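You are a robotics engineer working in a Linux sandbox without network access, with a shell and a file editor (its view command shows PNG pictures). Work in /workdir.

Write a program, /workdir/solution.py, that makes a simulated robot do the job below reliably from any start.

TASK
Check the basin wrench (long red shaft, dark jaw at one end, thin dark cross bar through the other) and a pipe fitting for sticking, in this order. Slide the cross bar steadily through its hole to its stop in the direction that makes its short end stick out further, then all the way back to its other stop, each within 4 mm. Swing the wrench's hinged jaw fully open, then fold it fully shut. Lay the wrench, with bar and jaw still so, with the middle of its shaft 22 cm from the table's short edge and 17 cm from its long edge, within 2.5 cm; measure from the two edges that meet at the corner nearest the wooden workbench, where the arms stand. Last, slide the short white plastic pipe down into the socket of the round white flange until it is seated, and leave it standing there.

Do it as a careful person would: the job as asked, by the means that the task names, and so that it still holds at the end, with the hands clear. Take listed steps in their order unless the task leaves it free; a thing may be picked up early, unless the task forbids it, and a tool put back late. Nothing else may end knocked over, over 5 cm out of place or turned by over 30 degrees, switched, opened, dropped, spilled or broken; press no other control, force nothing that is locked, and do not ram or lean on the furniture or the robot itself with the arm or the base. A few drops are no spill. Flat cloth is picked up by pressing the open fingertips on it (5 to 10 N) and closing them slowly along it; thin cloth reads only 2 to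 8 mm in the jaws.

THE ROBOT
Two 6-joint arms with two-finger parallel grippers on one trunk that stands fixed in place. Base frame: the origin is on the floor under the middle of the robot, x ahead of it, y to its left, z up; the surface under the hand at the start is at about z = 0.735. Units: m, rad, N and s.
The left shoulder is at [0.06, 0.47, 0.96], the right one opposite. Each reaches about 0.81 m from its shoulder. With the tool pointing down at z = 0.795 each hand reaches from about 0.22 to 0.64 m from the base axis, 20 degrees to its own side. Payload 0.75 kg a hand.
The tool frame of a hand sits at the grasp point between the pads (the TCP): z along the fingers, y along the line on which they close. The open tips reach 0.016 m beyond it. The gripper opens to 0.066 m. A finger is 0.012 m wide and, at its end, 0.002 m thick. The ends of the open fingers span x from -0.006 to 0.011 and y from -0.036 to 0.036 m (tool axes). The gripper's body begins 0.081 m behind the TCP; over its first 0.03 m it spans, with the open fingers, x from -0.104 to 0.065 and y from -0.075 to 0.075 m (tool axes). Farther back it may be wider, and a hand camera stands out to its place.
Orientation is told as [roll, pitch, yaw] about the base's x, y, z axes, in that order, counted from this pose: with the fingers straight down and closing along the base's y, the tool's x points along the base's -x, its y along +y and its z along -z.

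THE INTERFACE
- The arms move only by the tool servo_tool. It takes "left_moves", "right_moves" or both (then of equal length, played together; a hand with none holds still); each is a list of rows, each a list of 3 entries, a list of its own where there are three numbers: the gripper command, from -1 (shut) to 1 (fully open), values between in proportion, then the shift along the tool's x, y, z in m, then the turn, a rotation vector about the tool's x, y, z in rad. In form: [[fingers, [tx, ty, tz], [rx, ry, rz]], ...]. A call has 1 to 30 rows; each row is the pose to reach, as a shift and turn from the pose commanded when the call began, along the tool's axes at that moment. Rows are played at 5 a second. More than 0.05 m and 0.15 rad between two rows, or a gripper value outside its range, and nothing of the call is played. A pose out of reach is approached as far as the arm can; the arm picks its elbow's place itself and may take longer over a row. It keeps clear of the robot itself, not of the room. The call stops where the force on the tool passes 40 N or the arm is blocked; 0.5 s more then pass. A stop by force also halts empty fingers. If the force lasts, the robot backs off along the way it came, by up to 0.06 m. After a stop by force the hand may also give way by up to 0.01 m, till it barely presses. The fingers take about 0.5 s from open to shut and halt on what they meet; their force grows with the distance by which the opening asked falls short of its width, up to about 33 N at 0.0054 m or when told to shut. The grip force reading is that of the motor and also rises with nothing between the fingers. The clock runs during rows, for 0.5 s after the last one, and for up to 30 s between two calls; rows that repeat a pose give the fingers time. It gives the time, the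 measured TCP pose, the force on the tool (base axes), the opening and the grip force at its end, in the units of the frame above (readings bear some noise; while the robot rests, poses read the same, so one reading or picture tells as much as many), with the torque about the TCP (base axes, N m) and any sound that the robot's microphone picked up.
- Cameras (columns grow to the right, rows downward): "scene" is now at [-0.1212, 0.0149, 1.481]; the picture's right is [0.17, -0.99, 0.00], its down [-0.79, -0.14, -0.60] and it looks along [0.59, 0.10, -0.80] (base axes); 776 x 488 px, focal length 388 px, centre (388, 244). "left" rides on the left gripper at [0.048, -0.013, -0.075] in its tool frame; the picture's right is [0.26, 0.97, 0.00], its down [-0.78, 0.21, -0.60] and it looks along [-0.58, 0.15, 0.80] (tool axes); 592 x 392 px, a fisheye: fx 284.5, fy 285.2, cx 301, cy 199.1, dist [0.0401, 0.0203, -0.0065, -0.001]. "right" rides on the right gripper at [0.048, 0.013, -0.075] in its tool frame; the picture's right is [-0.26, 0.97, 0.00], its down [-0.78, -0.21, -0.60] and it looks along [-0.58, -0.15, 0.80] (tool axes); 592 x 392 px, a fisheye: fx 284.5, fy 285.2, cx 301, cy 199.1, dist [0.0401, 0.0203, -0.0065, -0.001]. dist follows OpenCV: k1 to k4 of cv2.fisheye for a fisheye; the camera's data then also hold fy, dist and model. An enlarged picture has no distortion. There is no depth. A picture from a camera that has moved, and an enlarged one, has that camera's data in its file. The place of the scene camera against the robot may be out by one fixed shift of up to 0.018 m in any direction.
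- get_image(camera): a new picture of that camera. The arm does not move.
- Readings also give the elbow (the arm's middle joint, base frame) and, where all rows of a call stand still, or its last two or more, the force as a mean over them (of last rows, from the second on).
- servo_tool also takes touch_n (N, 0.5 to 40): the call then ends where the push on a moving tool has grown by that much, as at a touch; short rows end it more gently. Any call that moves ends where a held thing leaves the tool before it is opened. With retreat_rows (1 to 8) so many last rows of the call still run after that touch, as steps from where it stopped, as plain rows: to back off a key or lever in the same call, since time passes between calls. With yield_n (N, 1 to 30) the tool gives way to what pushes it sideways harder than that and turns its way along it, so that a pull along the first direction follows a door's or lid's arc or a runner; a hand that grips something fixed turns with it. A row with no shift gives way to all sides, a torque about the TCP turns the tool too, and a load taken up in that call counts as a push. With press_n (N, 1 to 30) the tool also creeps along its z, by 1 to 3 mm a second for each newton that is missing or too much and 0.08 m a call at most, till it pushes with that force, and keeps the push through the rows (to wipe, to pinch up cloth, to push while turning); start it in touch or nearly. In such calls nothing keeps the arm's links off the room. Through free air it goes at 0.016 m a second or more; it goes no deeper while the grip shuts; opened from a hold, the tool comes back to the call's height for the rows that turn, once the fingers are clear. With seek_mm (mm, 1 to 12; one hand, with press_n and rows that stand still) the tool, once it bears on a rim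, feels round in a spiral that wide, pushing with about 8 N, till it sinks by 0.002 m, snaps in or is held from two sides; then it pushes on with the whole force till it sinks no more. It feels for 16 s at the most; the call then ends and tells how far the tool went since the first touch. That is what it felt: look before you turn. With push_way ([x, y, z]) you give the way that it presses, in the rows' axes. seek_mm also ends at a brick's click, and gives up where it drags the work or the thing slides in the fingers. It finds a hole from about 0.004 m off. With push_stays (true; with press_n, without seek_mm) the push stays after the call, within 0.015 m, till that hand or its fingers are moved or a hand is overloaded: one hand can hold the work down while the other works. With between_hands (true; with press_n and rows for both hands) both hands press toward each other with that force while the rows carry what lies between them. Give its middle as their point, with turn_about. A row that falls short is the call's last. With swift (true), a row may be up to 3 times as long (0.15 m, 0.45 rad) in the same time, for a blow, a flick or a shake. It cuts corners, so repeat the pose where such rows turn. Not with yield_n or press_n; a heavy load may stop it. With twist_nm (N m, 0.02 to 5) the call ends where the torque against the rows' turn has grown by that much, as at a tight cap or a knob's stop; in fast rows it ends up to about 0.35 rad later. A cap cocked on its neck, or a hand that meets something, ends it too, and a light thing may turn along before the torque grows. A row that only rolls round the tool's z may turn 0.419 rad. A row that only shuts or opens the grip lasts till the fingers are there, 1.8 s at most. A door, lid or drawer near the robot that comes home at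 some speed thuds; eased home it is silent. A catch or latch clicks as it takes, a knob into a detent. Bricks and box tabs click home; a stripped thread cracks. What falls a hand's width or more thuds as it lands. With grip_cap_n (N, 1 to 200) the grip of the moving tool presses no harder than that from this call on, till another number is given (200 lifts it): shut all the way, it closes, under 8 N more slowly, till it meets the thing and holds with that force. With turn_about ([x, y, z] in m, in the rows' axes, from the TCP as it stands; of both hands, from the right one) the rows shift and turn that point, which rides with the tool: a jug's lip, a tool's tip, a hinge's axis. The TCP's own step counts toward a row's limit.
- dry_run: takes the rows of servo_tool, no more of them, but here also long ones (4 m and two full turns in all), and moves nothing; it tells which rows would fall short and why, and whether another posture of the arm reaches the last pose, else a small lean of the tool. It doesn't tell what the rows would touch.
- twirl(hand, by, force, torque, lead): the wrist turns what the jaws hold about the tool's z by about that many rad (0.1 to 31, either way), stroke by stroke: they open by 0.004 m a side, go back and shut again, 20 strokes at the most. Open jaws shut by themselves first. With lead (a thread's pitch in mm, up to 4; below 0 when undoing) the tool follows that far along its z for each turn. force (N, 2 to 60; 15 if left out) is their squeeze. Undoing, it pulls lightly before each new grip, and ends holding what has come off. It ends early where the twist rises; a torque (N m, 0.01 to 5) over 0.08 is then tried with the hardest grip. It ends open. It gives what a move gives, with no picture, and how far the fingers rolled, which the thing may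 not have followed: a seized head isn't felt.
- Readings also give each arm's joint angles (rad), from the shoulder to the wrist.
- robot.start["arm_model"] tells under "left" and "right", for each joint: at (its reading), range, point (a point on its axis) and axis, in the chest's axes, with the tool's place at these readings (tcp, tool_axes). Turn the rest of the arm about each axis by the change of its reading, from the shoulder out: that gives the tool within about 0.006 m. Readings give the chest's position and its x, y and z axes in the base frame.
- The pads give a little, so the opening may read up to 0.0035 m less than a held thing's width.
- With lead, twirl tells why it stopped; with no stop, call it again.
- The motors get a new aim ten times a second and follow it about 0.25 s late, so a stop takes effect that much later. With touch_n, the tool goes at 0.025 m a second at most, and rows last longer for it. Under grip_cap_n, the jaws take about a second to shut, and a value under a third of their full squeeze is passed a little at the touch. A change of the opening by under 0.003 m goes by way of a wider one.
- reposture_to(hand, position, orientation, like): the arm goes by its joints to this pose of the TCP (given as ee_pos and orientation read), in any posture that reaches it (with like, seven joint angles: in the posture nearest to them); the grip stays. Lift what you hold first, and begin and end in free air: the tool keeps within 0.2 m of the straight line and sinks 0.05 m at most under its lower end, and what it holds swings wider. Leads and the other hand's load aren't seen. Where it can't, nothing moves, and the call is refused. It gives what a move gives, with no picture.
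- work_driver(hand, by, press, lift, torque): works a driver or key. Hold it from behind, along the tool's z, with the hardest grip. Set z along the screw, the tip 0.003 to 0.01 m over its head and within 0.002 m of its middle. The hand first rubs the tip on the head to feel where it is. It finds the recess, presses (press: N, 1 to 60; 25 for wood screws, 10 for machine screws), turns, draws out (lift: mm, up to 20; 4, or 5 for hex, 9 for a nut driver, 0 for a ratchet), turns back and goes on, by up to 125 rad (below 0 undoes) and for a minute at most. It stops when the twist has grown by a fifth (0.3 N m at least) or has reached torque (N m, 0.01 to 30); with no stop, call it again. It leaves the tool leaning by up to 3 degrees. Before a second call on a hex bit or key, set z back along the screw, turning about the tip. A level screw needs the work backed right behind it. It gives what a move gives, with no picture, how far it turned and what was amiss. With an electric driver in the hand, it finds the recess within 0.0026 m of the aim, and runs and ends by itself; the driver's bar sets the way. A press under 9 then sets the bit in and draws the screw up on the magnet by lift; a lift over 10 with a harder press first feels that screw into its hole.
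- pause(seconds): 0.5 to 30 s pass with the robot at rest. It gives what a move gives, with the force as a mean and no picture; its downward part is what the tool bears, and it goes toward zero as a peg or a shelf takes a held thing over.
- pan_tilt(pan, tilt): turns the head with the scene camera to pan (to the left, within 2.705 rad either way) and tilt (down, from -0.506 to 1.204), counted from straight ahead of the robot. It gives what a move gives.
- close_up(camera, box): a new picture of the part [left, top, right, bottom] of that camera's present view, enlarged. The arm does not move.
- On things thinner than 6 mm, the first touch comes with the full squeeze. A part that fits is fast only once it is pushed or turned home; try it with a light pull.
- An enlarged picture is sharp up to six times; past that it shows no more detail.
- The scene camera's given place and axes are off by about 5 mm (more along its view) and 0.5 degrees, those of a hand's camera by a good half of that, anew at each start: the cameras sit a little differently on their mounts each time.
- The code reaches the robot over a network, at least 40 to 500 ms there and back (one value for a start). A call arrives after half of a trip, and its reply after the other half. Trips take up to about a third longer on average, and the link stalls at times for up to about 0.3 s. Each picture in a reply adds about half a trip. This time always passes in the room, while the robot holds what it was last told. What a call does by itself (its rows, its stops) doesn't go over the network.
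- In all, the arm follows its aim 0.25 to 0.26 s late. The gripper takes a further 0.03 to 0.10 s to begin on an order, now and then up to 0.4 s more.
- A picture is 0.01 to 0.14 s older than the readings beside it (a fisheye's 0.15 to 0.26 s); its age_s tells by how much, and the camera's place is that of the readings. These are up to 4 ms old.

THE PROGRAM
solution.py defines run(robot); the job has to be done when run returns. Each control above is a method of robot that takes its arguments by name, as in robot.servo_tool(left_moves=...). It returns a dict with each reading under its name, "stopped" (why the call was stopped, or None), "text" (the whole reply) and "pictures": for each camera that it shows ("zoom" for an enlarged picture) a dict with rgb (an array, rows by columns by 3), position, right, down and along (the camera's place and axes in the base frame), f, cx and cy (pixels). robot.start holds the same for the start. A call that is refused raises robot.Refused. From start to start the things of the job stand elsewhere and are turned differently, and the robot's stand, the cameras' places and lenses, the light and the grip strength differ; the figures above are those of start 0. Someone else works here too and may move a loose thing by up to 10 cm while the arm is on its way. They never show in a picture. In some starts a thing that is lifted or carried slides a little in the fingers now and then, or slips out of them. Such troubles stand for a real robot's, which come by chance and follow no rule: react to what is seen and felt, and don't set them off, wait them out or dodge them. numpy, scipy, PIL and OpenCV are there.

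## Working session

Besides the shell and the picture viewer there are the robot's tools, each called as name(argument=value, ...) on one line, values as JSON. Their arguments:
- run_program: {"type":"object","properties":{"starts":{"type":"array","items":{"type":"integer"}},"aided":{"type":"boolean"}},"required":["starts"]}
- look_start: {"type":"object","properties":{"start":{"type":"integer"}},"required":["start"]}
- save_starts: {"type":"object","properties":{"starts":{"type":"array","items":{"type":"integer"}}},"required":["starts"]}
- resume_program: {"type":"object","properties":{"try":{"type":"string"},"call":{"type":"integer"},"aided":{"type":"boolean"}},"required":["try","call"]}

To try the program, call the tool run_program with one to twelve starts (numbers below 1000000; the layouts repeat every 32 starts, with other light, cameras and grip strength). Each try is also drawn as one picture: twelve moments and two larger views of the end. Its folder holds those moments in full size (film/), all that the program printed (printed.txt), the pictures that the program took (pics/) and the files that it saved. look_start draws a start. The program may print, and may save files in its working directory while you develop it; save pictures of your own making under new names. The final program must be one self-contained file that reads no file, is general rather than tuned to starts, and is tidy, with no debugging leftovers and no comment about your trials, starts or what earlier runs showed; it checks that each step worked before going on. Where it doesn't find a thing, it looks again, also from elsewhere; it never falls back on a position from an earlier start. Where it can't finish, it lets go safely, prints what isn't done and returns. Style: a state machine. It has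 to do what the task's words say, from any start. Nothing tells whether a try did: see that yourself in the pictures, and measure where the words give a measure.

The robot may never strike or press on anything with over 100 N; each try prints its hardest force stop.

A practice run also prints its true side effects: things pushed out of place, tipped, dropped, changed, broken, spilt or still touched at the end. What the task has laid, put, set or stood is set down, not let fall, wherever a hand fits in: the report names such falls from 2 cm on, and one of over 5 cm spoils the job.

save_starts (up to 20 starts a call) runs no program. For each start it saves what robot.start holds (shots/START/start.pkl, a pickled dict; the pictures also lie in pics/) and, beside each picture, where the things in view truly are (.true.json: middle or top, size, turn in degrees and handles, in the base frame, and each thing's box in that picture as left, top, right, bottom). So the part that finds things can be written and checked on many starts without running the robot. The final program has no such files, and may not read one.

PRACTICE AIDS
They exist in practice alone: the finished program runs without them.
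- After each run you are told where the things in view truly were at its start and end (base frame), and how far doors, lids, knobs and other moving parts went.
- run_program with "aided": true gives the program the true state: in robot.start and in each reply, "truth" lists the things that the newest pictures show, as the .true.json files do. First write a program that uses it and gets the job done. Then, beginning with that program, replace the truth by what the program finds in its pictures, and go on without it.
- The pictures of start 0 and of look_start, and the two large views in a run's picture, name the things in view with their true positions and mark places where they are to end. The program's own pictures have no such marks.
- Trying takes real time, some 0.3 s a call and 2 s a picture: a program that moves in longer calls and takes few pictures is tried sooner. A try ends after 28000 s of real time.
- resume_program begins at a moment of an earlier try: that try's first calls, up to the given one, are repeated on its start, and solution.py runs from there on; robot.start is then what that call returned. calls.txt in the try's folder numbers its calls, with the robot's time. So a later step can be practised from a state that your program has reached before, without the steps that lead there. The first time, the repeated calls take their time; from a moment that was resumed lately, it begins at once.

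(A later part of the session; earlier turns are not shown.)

```bash
cd /workdir; cat src/d_things.py src/e_bench.py
```

```text
# ---------------------------------------------------------------- the things

class Chart:
    """A view as seen from above, to try a thing at all places of a square at once."""

    def __init__(self, view, thing, middle, radius):
        self.view, self.thing, self.middle = view, thing, np.array(middle[:2])
        self.n, self.pad = int(radius / thing.cell), int(thing.size / thing.cell) + 4
        self.layers, self.answers = {}, {}

    def layer(self, level):
        if level not in self.layers:
            rgb, shown = self.view.from_above(self.middle, self.n + self.pad, self.thing.cell, TABLE + 0.008 * level + 0.001)
            features = edge_features(rgb)
            slopes = [cv2.Sobel(features, cv2.CV_32F, dx, 1 - dx) / 8 for dx in (1, 0)]
            self.layers[level] = shown, *slopes, self.thing.paint(cv2.blur(rgb, (3, 3)), self.view.white)
        return self.layers[level]

    def answer(self, level, kind, way):
        """Where there is an edge of this kind that faces this way; with no kind, where the colour suits."""
        if (level, kind, way) not in self.answers:
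            shown, gx, gy, value = self.layer(level)
            if kind is not None:
                gx, gy = gx[..., kind], gy[..., kind]
                slope = gx ** 2 + gy ** 2 + 1e-6
                facing = -(gx * np.cos(way * np.pi / 12) + gy * np.sin(way * np.pi / 12)) / np.sqrt(slope)
                value = (facing if kind == PALE else np.maximum(facing, 0)) ** 10 * slope / (1 + slope)
            self.answers[level, kind, way] = np.dstack([value * shown, shown]).astype(np.float32)
        return self.answers[level, kind, way]

    def tally(self, points, kinds=None, angles=0.0):
        """The mean answer at these points, for each shift of them; it fades where too few of them are in view."""
        size = 2 * self.n + 1
        cells = np.clip(np.round((points[:, :2] - self.middle) / self.thing.cell).astype(int) + self.pad, 0, 2 * self.pad)
        levels = np.round((points[:, 2] - TABLE) / 0.008).astype(int)
        ways = np.round(angles * 12 / np.pi).astype(int) % 24
        total = np.zeros((size, size, 2), np.float32)
        for r, c, *key in np.broadcast(cells[:, 1], cells[:, 0], levels, kinds, ways):
            total += self.answer(*key)[r:r + size, c:c + size]
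        return total[..., 0] / np.maximum(total[..., 1], max(0.55 * total[self.n, self.n, 1], 0.2 * len(points)))


class Thing:
    """A thing that lies flat; x holds its x, y, z and yaw, and whatever else of it can move."""

    cell = 0.002
    reaches = (0.006, 0.003, 0.002, 0.001)
    period = 2 * np.pi

    def __init__(self):
        self.x = np.array(self.rest, float)
        self.placed = False
        self.misses = []

    def poses(self, x):
        return [flat_frame(*x[:4])] * len(self.bodies)

    @property
    def pose(self):
        return flat_frame(*self.x[:4])

    def paint(self, rgb, white):
        """How well colours suit the thing, from 0 to 1."""
        L = np.log(rgb + 6.0) - np.log(white + 6.0)
        return np.clip((L.mean(-1) + 1.5) / 0.5, 0, 1) * np.clip((0.55 - np.ptp(L, axis=-1)) / 0.2, 0, 1)

    def likeness(self, chart, poses):
        """How much each place of a chart looks like the thing, from 0 to 1."""
        view = chart.view
        samples = outline(view, self.bodies, poses)
        samples = samples[::1 + len(samples) // 130]
        points = placed(samples, poses)
        along = view.hit(view.project(placed(samples, poses, 0.001)), points[:, 2]) - points
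        edges = chart.tally(points, samples[:, 7].astype(int), np.arctan2(along[:, 0], -along[:, 1]))
        return edges * chart.tally(apply(poses[0], self.core)) ** 2

    def search(self, view, middle, radius, swing=np.pi, count=4, allowed=None):
        """Rough places within a square where a picture looks like the thing, the best first, each with its likeness."""
        chart = Chart(view, self, middle, radius)
        step = 1.6 * self.cell / self.size
        n = int(min(swing, self.period / 2) / step + 0.5)
        yaws = self.x[3] + np.arange(-n, n + 1) * step
        s = np.arange(-chart.n, chart.n + 1) * self.cell
        places = np.dstack(np.meshgrid(middle[0] + s, middle[1] + s))
        best, turns = np.zeros((2, len(s), len(s)))
        for yaw in yaws:
            score = self.likeness(chart, self.poses(np.r_[middle[:2], self.x[2], yaw, self.x[4:]]))
            turns[score > best] = yaw
            best = np.maximum(best, score)
        if allowed is not None:
            best *= allowed(places, turns)
        found = []
        for _ in range(count):
            r, c = np.unravel_index(best.argmax(), best.shape)
            found.append((best[r, c], np.r_[places[r, c], self.x[2], turns[r, c], self.x[4:]]))
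            cv2.circle(best, (int(c), int(r)), 2 if radius < 0.05 else 6, 0, -1)
        return found

    def fit(self, views, guess):
        return Fit(views, self.bodies, self.poses, guess, self.spread, self.reaches)

    def sightings(self, views, *square, **options):
        """Fits to the views from the places that a search of the first one gives, the best first, each with its score."""
        found = [(likeness, self.fit(views, x)) for likeness, x in self.search(views[0], *square, **options) if likeness > 0.02]
        return sorted(((likeness * fit.support(), fit) for likeness, fit in found), key=first_of, reverse=True)

    def adopt(self, views, fit):
        self.x = fit.x

    def track(self, views, radius=0.025, swing=0.25):
        """Looks for the thing near its last place. Tells whether it is there."""
        keep('track', views, name=self.name, x=self.x, radius=radius)  # dev
        found = self.sightings(views, self.x, radius, swing) + self.sightings(views, self.x, 0.005, 0.03, count=1)
        for score, fit in sorted(found, key=first_of, reverse=True)[:1]:
            log('   track', self.name, round(float(score), 2), [round(float(fit.support(b)), 2) for b in range(len(self.bodies))], ((fit.x - self.x) * 1000).round(1))  # dev
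            if score > self.least_score and fit.support() > self.least_support:
                self.adopt(views, fit)
                return True
        return False

    def refuted(self, x):
        """Whether a hand's camera has twice failed to see it there."""
        return sum(norm(x[:2] - miss[:2]) < 0.02 for miss in self.misses) > 1

    def discs(self, x=None, top=True):
        """The room that it takes, as rows of x, y, the height of its top or bottom, and a radius."""
        poses = self.poses(self.x if x is None else x)
        return np.vstack([np.c_[apply(T, d[:, :3])[:, :2], TABLE + d[:, 2] * top, d[:, 3]] for T, d in zip(poses, self.room)])


def spots(a, b, height, radius, n=1):
    return np.c_[np.linspace(a, b, n), np.full(n, height), np.full(n, radius)]


SLIDE, ANGLE = 4, 5
SHAFT_RADIUS = 0.0088
BAR_TRAVEL = 0.030
BAR_LINE = np.array([[-0.1210, -0.0224], [-0.1231, -0.007], [-0.1238, 0.016], [-0.1248, 0.034],
                     [-0.1277, 0.054], [-0.1341, 0.076], [-0.1432, 0.0996]])
JAW_TRAVEL = np.radians(60)
JAW_PIVOT = np.array([0.1408, 0.0039, 0.001])


def wrench_bodies():
    line = np.c_[BAR_LINE, np.full(len(BAR_LINE), -0.001)]
    shaft = [(rod([-0.14, 0, -0.001], [0.126, 0, 0.001], SHAFT_RADIUS), RED, 0.003),
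             (prism([(0.125, -0.0082), (0.1396, -0.0082), (0.1396, 0.0082), (0.125, 0.0082)], -0.01, 0.012), DARK, 0.0015)]
    bar = [(rod(a, b, 0.0043, 16), DARK, 0.002) for a, b in zip(line, line[1:])]
    bar.append((rod(line[0], line[0] + 0.0047 * unit(line[0] - line[1]), 0.0063, 24), DARK, 0.001))
    back = [(0.0008, 0.0122), (0.0109, 0.0082), (0.0121, -0.0307), (0.0026, -0.0399), (0.0002, -0.029)]
    hook = [(0.0026, -0.0399), (-0.0131, -0.0352), (-0.0142, -0.0196), (0.0002, -0.018)]
    jaw = [(prism(part, -0.0087, 0.0087), DARK, 0.0015) for part in (back, hook)]
    return [shaft, bar, jaw]


class Wrench(Thing):
    """Origin in the shaft's middle, x toward the jaw, y toward the bar's long end; the bar slides and the jaw turns."""

    name = 'basin wrench'
    size = 0.19
    cell = 0.003
    rest = (0, 0, TABLE + 0.009, 0, 0.01, 0)
    spread = (0.01, 0.01, 0, 0.04, 0.01, 0.1)
    bodies = wrench_bodies()
    core = np.linspace([-0.13, 0, 0], [0.12, 0, 0], 26)
    room = [spots((-0.133, 0), (0.135, 0), 0.02, 0.01, 24),
            np.vstack([spots(a, b, 0.014, 0.006, 3)[:2] for a, b in zip(BAR_LINE, BAR_LINE[1:])] + [spots(BAR_LINE[-1], 0, 0.014, 0.006)]),
            spots((0.002, 0.002), (-0.001, -0.026), 0.02, 0.014, 3)]
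    least_score, least_support = 0.17, 0.4
    seen = None

    def refined(self, views, fit):
        """The best fit with the bar and the jaw tried all along their ways."""
        for body, j, travel in ((1, SLIDE, BAR_TRAVEL), (2, ANGLE, JAW_TRAVEL)):
            if fit.support(body) > 0:
                starts = [np.where(np.arange(6) == j, value, fit.x) for value in np.linspace(0, travel, 5)]
                fit = max([fit] + [self.fit(views, x) for x in starts], key=lambda f: f.support() * (-0.12 < f.x[j] / travel < 1.12))
        return fit

    def adopt(self, views, fit):
        """A part that is not seen well stays as it was."""
        fit = self.refined(views, fit)
        self.seen = {SLIDE: fit.support(1) > 0.5 and fit.doubt[SLIDE] < 0.001, ANGLE: fit.support(2) > 0.5 and fit.doubt[ANGLE] < 0.02}
        log('   parts', [round(float(fit.support(b)), 2) for b in range(3)], (fit.doubt * 1000).round(1), 'slide', round(fit.x[4] * 1000, 1), 'jaw', round(np.degrees(fit.x[5]), 1))  # dev
        self.x = np.where([self.seen.get(j, True) for j in range(6)], fit.x, self.x)

    def poses(self, x):
        T = flat_frame(*x[:4])
        return [T, T @ frame(p=-Y * x[4]), T @ frame(turn(Z * x[5]), JAW_PIVOT)]

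    def paint(self, rgb, white):
        L = np.log(rgb + 6.0) - np.log(white + 6.0)
        return np.clip((L[..., 0] - L[..., 1] - 0.15) / 0.25, 0, 1)


PIPE_LENGTH, PIPE_RADIUS, PIPE_BORE = 0.110, 0.01065, 0.0079


class Pipe(Thing):
    """Origin in its middle, x along it."""

    name = 'white pipe'
    size = 0.09
    period = np.pi
    rest = (0, 0, TABLE + PIPE_RADIUS, 0)
    spread = (0.01, 0.01, 0, 0.08)
    bodies = [[(rod(-X * PIPE_LENGTH / 2, X * PIPE_LENGTH / 2, PIPE_RADIUS), PALE, 0.002)]
              + [(ring(way * PIPE_LENGTH / 2, X, radius), PALE, 0.0015, way) for way in (X, -X) for radius in (PIPE_RADIUS, PIPE_BORE)]]
    core = np.array([(x, y, 0) for x in np.linspace(-0.04, 0.04, 7) for y in (-0.007, 0, 0.007)])
    room = [spots((-0.046, 0), (0.046, 0), 2 * PIPE_RADIUS, 0.012, 9)]
    least_score, least_support = 0.1, 0.55
    halo = np.array([(x, y, 0) for x in np.linspace(-0.05, 0.05, 6) for y in (-0.03, -0.02, 0.02, 0.03)])
    beyond = np.array([(x, y, 0) for x in (0.068, 0.075, 0.082) for y in (-0.012, -0.006, 0, 0.006, 0.012)])

    def likeness(self, chart, poses):
        """Its shading runs along it, and stops at its ends."""
        grain, *ends = (chart.tally(apply(poses[0], points), PALE, yaw_of(poses[0]) + np.pi / 2)
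                        for points in (self.core, self.beyond, -self.beyond))
        return super().likeness(chart, poses) * chart.tally(apply(poses[0], self.halo)) * grain * (1 - 0.8 * ends[0]) * (1 - 0.8 * ends[1])


PLATE_RADIUS, PLATE_TOP = 0.045, 0.006
BOSS_RADIUS, BOSS_TOP, BORE_RADIUS = 0.0164, 0.032, 0.0116


class Flange(Thing):
    """Origin under its middle."""

    name = 'flange'
    size = 0.05
    period = 0.0
    rest = (0, 0, TABLE, 0)
    spread = (0.01, 0.01, 0, 0)
    bodies = [[(ring(Z * PLATE_TOP, Z, PLATE_RADIUS, 48), PALE, 0.003, Z)],
              [(rod(Z * PLATE_TOP, Z * BOSS_TOP, BOSS_RADIUS), PALE, 0.002),
               (ring(Z * BOSS_TOP, Z, BOSS_RADIUS), PALE, 0.002, Z),
               (ring(Z * BOSS_TOP, Z, BORE_RADIUS), PALE, 0.001, Z)]]
    core = ring(Z * PLATE_TOP, Z, 0.036, 16)
    room = [spots((0, 0), 0, PLATE_TOP, PLATE_RADIUS), spots((0, 0), 0, BOSS_TOP, BOSS_RADIUS)]
    least_score, least_support = 0.2, 0.55


STANDING = Flange.bodies + [[(rod(Z * BOSS_TOP, Z * (PLATE_TOP + PIPE_LENGTH), PIPE_RADIUS), PALE, 0.004)]
                            + [(ring(Z * (PLATE_TOP + PIPE_LENGTH), Z, radius), PALE, 0.001, Z) for radius in (PIPE_RADIUS, PIPE_BORE)]]
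STANDING_SPREAD = (0.01, 0.01, 0.005, 0.015, 0.015)


def standing_poses(x):
    """The flange at x[:2], and the pipe in it, x[2] above its seat and leaning by x[3:]."""
    T = flat_frame(x[0], x[1], TABLE, 0)
    return [T, T, T @ frame(turn([x[3], x[4], 0]), Z * x[2])]


TABLE_HALF = np.array([0.61, 0.30])
TABLE_CORNERS = np.array([[1, 1], [-1, 1], [-1, -1], [1, -1]])


class Table(Thing):
    """Origin in the middle of its top, x along its long edges."""

    name = 'table'
    size = 0.7
    cell = 0.014
    period = np.pi
    reaches = (0.04, 0.02, 0.01, 0.005)
    rest = (0, 0, TABLE, 0)
    spread = (0.03, 0.03, 0, 0.05)
    bodies = [[(np.vstack([ring([*(c * (TABLE_HALF - 0.055)), z], Z, r) for c in TABLE_CORNERS
                           for z, r in ((0, 0.045), (-0.003, 0.052), (-0.01, 0.055))]), BRIGHT, 0.008)]]
    core = np.array([(x, y, 0) for x in np.linspace(-0.56, 0.56, 9) for y in np.linspace(-0.26, 0.26, 5)])

    def paint(self, rgb, white):
        """Anything but the brownish floor may be the table or lie on it."""
        L = np.log(rgb + 6.0) - np.log(white + 6.0)
        return 1 - np.clip((L[..., 0] - L[..., 2] - 0.15) / 0.1, 0, 1) * (L.mean(-1) > -1.2)

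    def inside(self, points):
        """How far points lie within its edges."""
        local = (np.asarray(points)[..., :2] - self.x[:2]) @ self.pose[:2, :2]
        return (TABLE_HALF - np.abs(local)).min(-1)


# ---------------------------------------------------------------- the table as the scene camera sees it

GOAL_FROM_EDGES = np.array([0.22, 0.17])
MAP_MIDDLE, MAP_CELLS, MAP_CELL = np.array([0.45, 0.0]), 330, 0.002
LOW_CLUTTER, TALL_CLUTTER = 0.025, 0.06


def signed_distance(mask):
    mask = mask.astype(np.uint8)
    return (cv2.distanceTransform(1 - mask, cv2.DIST_L2, 5) - cv2.distanceTransform(mask, cv2.DIST_L2, 5)) * MAP_CELL


class Bench:
    """The table, the job's things on it, and a map of all else that lies there."""

    def __init__(self, robot):
        self.robot = robot
        self.table, self.wrench, self.pipe, self.flange = Table(), Wrench(), Pipe(), Flange()
        self.things = [self.wrench, self.flange, self.pipe]
        self.whole = self.middles = self.goal = self.clutter = None
        self.lift = 0.0

    def look(self, middle=None, half=0.0):
        size = self.robot.start['pictures']['scene']['rgb'].shape[1::-1]
        box = [0, 0, *size]
        if middle is not None:
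            uv = self.whole.project(np.c_[middle[:2] + TABLE_CORNERS * half, np.full(4, TABLE)])
            box = np.r_[np.clip(uv.min(0), 0, np.subtract(size, 60)), np.clip(uv.max(0), 60, size)].round().astype(int).tolist()
        view = View(self.robot.close_up(camera='scene', box=box)['pictures']['zoom'])
        view.pose = shifted(view.told, Z * self.lift)
        view.blind = view.hit(view.pixels(), STAND_TOP)[..., 0] < STAND_FRONT + 0.02
        return view

    def tiles(self):
        return [self.look(middle, (0.25, 0.3)) for middle in self.middles]

    def find_table(self, pan):
        def before_robot(places, yaws):
            return places[..., 0] - TABLE_HALF[0] * abs(np.cos(yaws)) - TABLE_HALF[1] * abs(np.sin(yaws)) > -0.1

        self.robot.pan_tilt(pan=pan, tilt=0.85)
        self.middles = [turn(Z * pan) @ [0.43, y, 0] for y in (0, -0.3, 0.3)]
        self.whole = self.look()
        found = self.table.sightings([self.whole], np.array([0.6, 0]), 0.8, allowed=before_robot)
        if not found or found[0][1].support() < 0.4:
            raise Trouble('the table is not found')
        self.table.x = found[0][1].x

    def find_goal(self, tiles):
        """Corrects the camera's height by the wrench's length, then measures off the goal from the corner nearest the robot."""
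        wrench, table = self.wrench, self.table
        view = self.look(wrench.x, wrench.size + 0.01)
        pixel, trials = view.project(wrench.x[:3]), []
        for lift in np.arange(-0.03, 0.031, 0.004):
            view.pose = shifted(view.told, Z * lift)
            for _, fit in wrench.sightings([view], view.hit(pixel, wrench.x[2]), 0.015, 0.03, count=2)[:1]:
                fit = wrench.refined([view], fit)
                trials.append((fit.support(), lift, fit.x))
        support, lift, x = max(trials, key=first_of, default=(0, None, None))
        if support < wrench.least_support:
            raise Trouble('the wrench is unclear')
        view.pose = shifted(view.told, Z * lift)
        fit = Fit([view], wrench.bodies, wrench.poses, x, np.r_[0.01, 0.01, 0.005, wrench.spread[3:]], (0.002, 0.001))
        self.lift, wrench.x = lift + x[2] - fit.x[2], np.r_[fit.x[:2], x[2], fit.x[3:]]
        for view in [self.whole] + tiles:
            view.pose = shifted(view.told, Z * self.lift)
        table.x = table.fit([self.whole] + tiles, table.x).x
        corner = min(TABLE_CORNERS, key=lambda c: norm(apply(table.pose, [*c * TABLE_HALF, 0])[:2]))
        self.goal = apply(table.pose, [*corner * (TABLE_HALF - GOAL_FROM_EDGES), 0])
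        log('table', table.x.round(4), round(float(fit.support()), 2), 'lift', round(self.lift, 4), 'goal', self.goal.round(4))  # dev

    def on_table(self, places, yaws):
        return self.table.inside(places) > 0

    def confirm(self, thing):
        """Tells whether a close picture shows the thing at its last known place."""
        return thing.placed and thing.track([self.look(thing.x, thing.size + 0.01)])

    def find(self, thing, views, middles, radius):
        """Searches pictures for a thing, and takes the best place that it was not shown to be away from."""
        found = [(score, fit, view) for view, middle in zip(views, middles)
                 for score, fit in thing.sightings([view], middle, radius, allowed=self.on_table)]
        log('   find', thing.name, [(round(float(s), 2), round(float(f.support()), 2), f.x[:2].round(3).tolist()) for s, f, _ in sorted(found, key=first_of, reverse=True)[:5]])  # dev
        for score, fit, view in sorted(found, key=first_of, reverse=True):
            if score > 1.5 * thing.least_score and fit.support() > thing.least_support and not thing.refuted(fit.x):
                thing.adopt([view], fit)
                thing.placed = True
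                return True
        return False

    def map_clutter(self, views):
        """Maps the distance to whatever else lies on the table, and to the big dark things, which are tall."""
        size = 2 * MAP_CELLS + 1
        busy, dark, own, shade = np.zeros((4, size, size), np.uint8)
        for view in views:
            rgb, shown = view.from_above(MAP_MIDDLE, MAP_CELLS, MAP_CELL, TABLE)
            L = (np.log(rgb + 6.0) - np.log(view.white + 6.0)).astype(np.float32)
            light = L.mean(2)
            sharp = np.abs(light - cv2.GaussianBlur(light, (0, 0), 1.5)) > 0.09
            busy |= shown & (sharp | (np.ptp(L, axis=2) > 0.6) | (light < -1.7))
            dark |= shown & (light < -1.0)
        for x, y, top, radius in np.vstack([thing.discs() for thing in self.things]):
            for point in views[0].hit(views[0].project([[x, y, TABLE], [x, y, top]]), TABLE):
                cv2.circle(own, self.cells(point).tolist(), int((radius + 0.009) / MAP_CELL), 1, -1)
                cv2.circle(shade, self.cells(point).tolist(), int((radius + 0.008 + 0.7 * (top - TABLE)) / MAP_CELL), 1, -1)
        s = np.arange(-MAP_CELLS, MAP_CELLS + 1) * MAP_CELL
        busy &= self.table.inside(np.dstack(np.meshgrid(s, s)) + MAP_MIDDLE) > 0.022
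        _, patches, stats, _ = cv2.connectedComponentsWithStats(cv2.morphologyEx(busy * (1 - shade), cv2.MORPH_CLOSE, np.ones((5, 5))))
        low = (stats[:, cv2.CC_STAT_AREA] > 25)[patches] & (patches > 0)
        low |= (signed_distance(low) < 0.014) & (busy > own)
        tall = cv2.blur((dark * low).astype(np.float32), (31, 31)) > 0.5
        self.clutter = [(signed_distance(low) + 0.003, LOW_CLUTTER), (signed_distance(tall), TALL_CLUTTER)]

    def cells(self, points):
        return np.clip(np.round((points[..., :2] - MAP_MIDDLE) / MAP_CELL).astype(int) + MAP_CELLS, 0, 2 * MAP_CELLS)

    def clutter_gap(self, discs):
        """How far discs (x, y, the height of their bottom, radius) keep from the clutter."""
        c, r = self.cells(discs).T
        return min(np.maximum(distance[r, c] - discs[:, 3], discs[:, 2] - TABLE - top).min() for distance, top in self.clutter)

    def crowding(self, discs, *but):
        """Grows as discs near the clutter or the job's things."""
        others = np.vstack([np.zeros((0, 4))] + [thing.discs() for thing in self.things if thing not in but])
        return 0.5 * nearness(self.clutter_gap(discs)) + nearness(disc_gap(discs, others))

    def exposure(self, discs):
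        """Grows as a thing nears the table's rim or goes out of sight behind the robot's stand."""
        rim = (self.table.inside(discs) - discs[:, 3]).min()
        return nearness((rim - 0.01) / 4) + 0.3 * nearness((discs[:, 0].min() - STAND_FRONT - 0.04) / 4)


def disc_gap(discs, others):
    apart = norm(discs[:, None, :2] - others[:, :2]) - discs[:, None, 3] - others[:, 3]
    return np.maximum(apart, discs[:, None, 2] - others[:, 2]).min(initial=1.0)


def nearness(distance):
    return max(0.0, 1 - distance / 0.006) ** 2
```

```bash
cd /workdir; cat src/f_plan.py src/z_dev.py
```

```text
# ---------------------------------------------------------------- choosing grips and places

HOVER, LIFT = 0.055, 0.012
TIP_FLOOR = TABLE + 0.0025
HAND_DISCS = np.array([(x, y, -0.081) for x in np.linspace(-0.094, 0.055, 5) for y in np.linspace(-0.065, 0.065, 5)])

Grip = collections.namedtuple('Grip', 'point closing opening width floor leans rolls')
Plan = collections.namedtuple('Plan', 'cost arm thing part grip hold')
NO_PLAN = Plan(np.inf, *[None] * 5)

BAR_GRIPS = [Grip((-0.1206, -0.023, -0.001), 0.1, 0.030, 0.0089, TIP_FLOOR, (0, -0.15, 0.15), (0, -0.12, 0.12))]
JAW_GRIPS = [Grip((-0.001, -0.028, 0), 0, 0.044, 0.026, TIP_FLOOR + 0.001, (0, -0.2, 0.2, -0.4, 0.4), (0, -0.15, 0.15))]
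SHAFT_GRIPS = [Grip((x, 0, 0), np.pi / 2, 0.030, 0.016, TIP_FLOOR - 0.0005, (0, -0.25, 0.25, -0.45, 0.45), (0, -0.15, 0.15))
               for x in (0, -0.02, 0.02)]
BOSS_GRIPS = [Grip((0, 0, 0.022), closing, 0.05, 0.031, TABLE + 0.011, (0, -0.3, 0.3, -0.55, 0.55), (0,))
              for closing in np.arange(0, 3.1, np.pi / 6)]
PIPE_GRIPS = [Grip((0, 0, 0), np.pi / 2, 0.042, 0.0195, TIP_FLOOR - 0.0005, (0, -0.25, 0.25, -0.5, 0.5), (0, -0.15, 0.15))]
SEATING_GRIPS = [PIPE_GRIPS[0]._replace(point=(x, 0, 0), leans=(-0.35, -0.55)) for x in (-0.008, 0.008)]
CARRYING_GRIPS = {Wrench: SHAFT_GRIPS, Flange: BOSS_GRIPS, Pipe: PIPE_GRIPS}


def pinch(point, closing, lean, roll, grip):
    """The tool's pose with the point between the fingers and their lowest corner at the grip's floor."""
    R = turn(Z * (closing - np.pi / 2)) @ turn(X * roll) @ turn(Y * lean) @ DOWN
    lowest = min(R[2] @ [x, y * grip.opening / 2, 0] for x in (-0.005, 0.005) for y in (-1, 1))
    depth = (point[2] + lowest - grip.floor) / -R[2, 2]
    return frame(R, point - R @ [0.004, 0, TIP - depth])


def pinches(part, grip):
    """The ways to take a grip of a part that lies at this pose, each with a cost for its slant."""
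    point = apply(part, grip.point)
    for flip, lean, roll in itertools.product((0, np.pi), grip.leans, grip.rolls):
        yield 0.6 * abs(lean) + 2.5 * abs(roll), pinch(point, yaw_of(part) + grip.closing + flip, lean, roll, grip)


def hand_discs(T, opening):
    """The room that the open fingers and the hand's body take."""
    fingers = [(0.003, side * (opening / 2 + out), z, radius) for side in (-1, 1)
               for out, z, radius in ((0.001, TIP, 0.005), (0.003, TIP - 0.008, 0.007), (0.006, TIP - 0.02, 0.01))]
    discs = np.vstack([fingers, np.c_[HAND_DISCS, np.full(len(HAND_DISCS), 0.012)]])
    return np.c_[apply(T, discs[:, :3]), discs[:, 3]]


def raised(T, height):
    return shifted(T, Z * height)


def bar_stroke(x, T, slide):
    return between(T, shifted(T, turn(Z * x[3]) @ Y * (x[4] - slide)), 0.0018)


def jaw_stroke(x, T, angle):
    pivot = apply(flat_frame(*x[:4]), JAW_PIVOT)
    return [swung(T, pivot, Z * a) for a in np.linspace(0, angle - x[5], int(abs(angle - x[5]) / 0.05) + 2)[1:]]


def upright(place, azimuth):
    """The pose of the pipe with its +x end down at a place."""
    R = turn(Z * azimuth)
    return frame(np.array([-Z, R @ Y, R @ X]).T, place + Z * PIPE_LENGTH / 2)


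def cheapest(options, rough, *finer, most=250):
    """The option with the least sum of costs, and that sum. The finer costs are reckoned only while an option may still win."""
    best, least = None, np.inf
    for cost, option in sorted(((rough(option), option) for option in options), key=first_of)[:most]:
        for more in finer:
            if cost < least - 0.05:
                cost += more(option)
            else:
                break
        else:
            if cost < least:
                best, least = option, cost
    return least, best


class Planner:
    """Weighs arms, grips and places. A cost under 1 is easy; over 2, something is in the way or hard to reach."""

    def __init__(self, bench, arms):
        self.bench, self.arms = bench, arms
        self.tried = []

    def grudge(self, arm, T):
        return sum(other is arm and norm(gap(T, F) * [10, 10, 10, 1, 1, 1]) < 0.2 for other, F in self.tried) * 0.6

    def plan(self, thing, x, body, grips, motion, afterwards=None):
        """The best arm and grip for a motion, which gives the tool's poses that follow the pose of the grip."""
        part = thing.poses(x)[body]

        def reach(option):
            arm, grip, _, T = option
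            poses = motion(T)
            return arm.cost([raised(T, HOVER), T] + poses + [raised(poses[-1], HOVER)]) + self.grudge(arm, T)

        def room(option):
            _, grip, _, T = option
            return self.bench.crowding(np.vstack([hand_discs(P, grip.opening) for P in [T] + motion(T)]), thing)

        def rest(option):
            return afterwards(option[0], inv(part) @ option[3]) if afterwards else 0.0

        options = [(arm, grip, slant + 0.03 * k, T) for k, grip in enumerate(grips) for slant, T in pinches(part, grip) for arm in self.arms]
        cost, option = cheapest(options, lambda option: option[2], reach, room, rest)
        if option is None:
            return NO_PLAN
        arm, grip, _, T = option
        return Plan(cost, arm, thing, body, grip, inv(part) @ T)

    def sliding(self, x, slide):
        wrench = self.bench.wrench
        plan = self.plan(wrench, x, 1, BAR_GRIPS, lambda T: bar_stroke(x, T, slide)[-1:])
        swept = wrench.discs(np.r_[x[:4], slide, x[5]], top=False)[len(wrench.room[0]):-len(wrench.room[2])]
        return plan._replace(cost=plan.cost + 0.5 * self.bench.crowding(swept, wrench))

    def swinging(self, x, angle):
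        return self.plan(self.bench.wrench, x, 2, JAW_GRIPS, lambda T: jaw_stroke(x, T, angle)[::-6][::-1])

    def carrying(self, thing, target):
        move = flat_frame(*target[:4]) @ inv(thing.pose)
        return self.plan(thing, thing.x, 0, CARRYING_GRIPS[type(thing)], lambda T: between(T, move @ T, 0.15, 0.8))

    def seat(self, arm, hold):
        """The cost and the tool's pose for seating the pipe, with the tool at this pose in the pipe's frame."""
        bench = self.bench
        down = np.eye(4) if hold[0, 2] > 0 else flat_frame(0, 0, 0, np.pi)
        poses = [upright(bench.flange.x[:3] + Z * PLATE_TOP, a) @ down @ hold for a in np.arange(-np.pi, np.pi, 0.17)]
        return cheapest(poses, lambda T: abs(wrap(np.arctan2(T[1, 2], T[0, 2]) - arm.azimuth(T[:3, 3]))) * 0.2,
                        lambda T: arm.cost([raised(T, HOVER), T, T @ frame(p=-Z * 0.04)]),
                        lambda T: bench.crowding(hand_discs(T, 0.03), bench.pipe), most=16)

    def seating_cost(self):
        """A function that gives the plan for seating the pipe from a place."""
        known = {}

        def afterwards(arm, hold):
            key = arm.side, round(abs(hold[0, 2]), 2), round(hold[0, 3] * np.sign(hold[0, 2]), 2)
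            if key not in known:
                known[key] = self.seat(arm, hold)[0]
            return known[key]

        return lambda x: self.plan(self.bench.pipe, x, 0, SEATING_GRIPS, lambda T: [T], afterwards)

    def places(self, thing, middle, radius, step, swing):
        s = np.arange(-(radius // step), radius // step + 1) * step
        turns = np.arange(-(swing // 0.2), swing // 0.2 + 1) * 0.2
        return [np.r_[middle[:2] + (dx, dy), thing.x[2], thing.x[3] + a, thing.x[4:]]
                for dx, dy, a in itertools.product(s, s, turns) if np.hypot(dx, dy) <= radius]

    def effort(self, thing, x):
        return 2 * norm((x - thing.x)[:2]) + 0.2 * abs(x[3] - thing.x[3])

    def free_place(self, thing, options, avoid, *finer, but=()):
        """The cost and the best of these places to carry a thing to, clear of all else and of the discs to avoid."""
        bench = self.bench

        def rough(x):
            discs = thing.discs(x, top=False)
            return self.effort(thing, x) + bench.exposure(discs) + bench.crowding(discs, thing, *but) + nearness(disc_gap(discs, avoid))

        return cheapest(options, rough, *finer, lambda x: self.carrying(thing, x).cost)

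    def berth(self, flange_home):
        """How the wrench is to lie at the goal. Being in the way counts against the pipe's and the flange's present places."""
        bench = self.bench
        wrench, pipe, flange = bench.wrench, bench.pipe, bench.flange

        def rough(x):
            discs = wrench.discs(x, top=False)
            in_way = disc_gap(discs, flange.discs())
            shift = max(0.0, 0.008 - disc_gap(discs, flange.discs(flange_home)))
            return (self.effort(wrench, x) + (norm(x[:2] - bench.goal[:2]) / 0.012) ** 2 + bench.exposure(discs)
                    + nearness(bench.clutter_gap(discs)) + min(1.0, nearness(disc_gap(discs, pipe.discs()) - 0.006))
                    + min(nearness(in_way - 0.002), 1 + (shift / 0.028) ** 4))

        def reach(x):
            move = flat_frame(*x[:4]) @ inv(wrench.pose)
            ways = [(slant, T, arm) for slant, T in pinches(wrench.pose, SHAFT_GRIPS[0]) for arm in self.arms]
            return cheapest(ways, first_of, lambda way: way[2].cost([way[1], move @ way[1]]))[0]

        return cheapest(self.places(wrench, bench.goal, 0.0121, 0.004, 1.3), rough, reach)


import pickle
np.set_printoptions(suppress=True, linewidth=200)
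def log(*a): print(*a)
def truth(reply, name):
    for t in reply.get('truth', []):
        if t['name'] == name: return t
class Spy:
    def __init__(s, robot): s.r = robot; s.start = robot.start; s.Refused = robot.Refused; s.n = 0; s.last = robot.start; s.f = open('trace.txt', 'w')
    def __getattr__(s, name):
        def call(**kw):
            r = getattr(s.r, name)(**kw); s.n += 1; s.last = r; report(s)
            side = 'left' if 'left_moves' in kw or kw.get('hand') == 'left' else 'right'
            opts = {k: (np.degrees(v).round().astype(int).tolist() if k == 'like' else v) for k, v in kw.items() if not k.endswith('_moves') and k not in ('position', 'orientation')}
            extra = [l for l in r['text'].split('\n') if not l.startswith(('t:', 'left_', 'right_', 'chest', 'head', 'left joints', 'right joints'))]
            s.f.write(f"{s.n} {name} {opts} t={r.get('t')} " + (f"{side} p={r[side+'_ee_pos']} o={r[side+'_orientation']} F={r[side+'_force']} T={r[side+'_ft_torque']} w={r[side+'_grip_width']} g={r[side+'_grasp_force']} " if 'left_ee_pos' in r else '') + ' | '.join(extra)[:400] + '\n'); s.f.flush()
            return r
        return call
def state(reply):
    w, b, j = (truth(reply, n) for n in ('basin wrench', 'wrench cross bar', 'wrench jaw'))
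    return f"W {w and (w['centre'], w['yaw'], w['tilt'])} bar {b and b['now']} jaw {j and j['now']}"

SEEN = {}
KEPT = []
def report(robot):
    for t in robot.last.get('truth', []): SEEN[t['name']] = t
    if not SEEN: return ''
    now = {t['name'] for t in robot.last.get('truth', [])}
    def g(n, f): return (f(SEEN[n]) + ('' if n in now else '?')) if n in SEEN else '-'
    pose = lambda t: '%d,%d,%d y%d t%d' % (*[round(c * 1000) for c in t['centre']], t['yaw'], t['tilt'])
    return ' | '.join(['W ' + g('basin wrench', pose), g('wrench cross bar', lambda t: str(t['now'])), g('wrench jaw', lambda t: str(t['now'])),
                       'P ' + g('white pipe stub', pose), 'F ' + g('socket flange', pose)])
def meta(view):
    d = {k: v for k, v in view.__dict__.items() if k not in ('rgb', 'features', 'blind')}
    d['blind'] = None if view.blind is None else np.packbits(view.blind)
    d['sum'] = int(view.rgb.astype(np.int64).sum())
    return d
def keep(kind, views, **kw):
    KEPT.append({'kind': kind, 'views': [meta(v) for v in views], 'truth': copy.deepcopy(SEEN), **copy.deepcopy(kw)})
def save_kept():
    pickle.dump(KEPT, open('log.pkl', 'wb'))
import os
class Pk(pickle.Pickler):
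    def persistent_id(s, o):
        if isinstance(o, Spy): return 'robot'
        if isinstance(o, type) and globals().get(o.__name__) is o and o.__module__ == Job.__module__: return 'c:' + o.__name__
class Unpk(pickle.Unpickler):
    def persistent_load(s, p): return s.robot if p == 'robot' else globals()[p[2:]]
def checkpoint(job, name, **kw):
    if 'truth' not in job.robot.start or name in ('set_up', 'calibrate', 'recover'): return
    job.bench.whole.features = None
    with open('ck_%03d_%s.pkl' % (job.robot.n, name), 'wb') as f:
        Pk(f).dump({'job': job, 'name': name, 'n': job.robot.n, 'start': job.robot.start, 'seen': SEEN, **kw})
def restore(robot, path):
    u = Unpk(open(path, 'rb')); u.robot = robot; D = u.load()
    robot.n, robot.start = D['n'], D['start']; SEEN.update(D['seen'])
    return D
```

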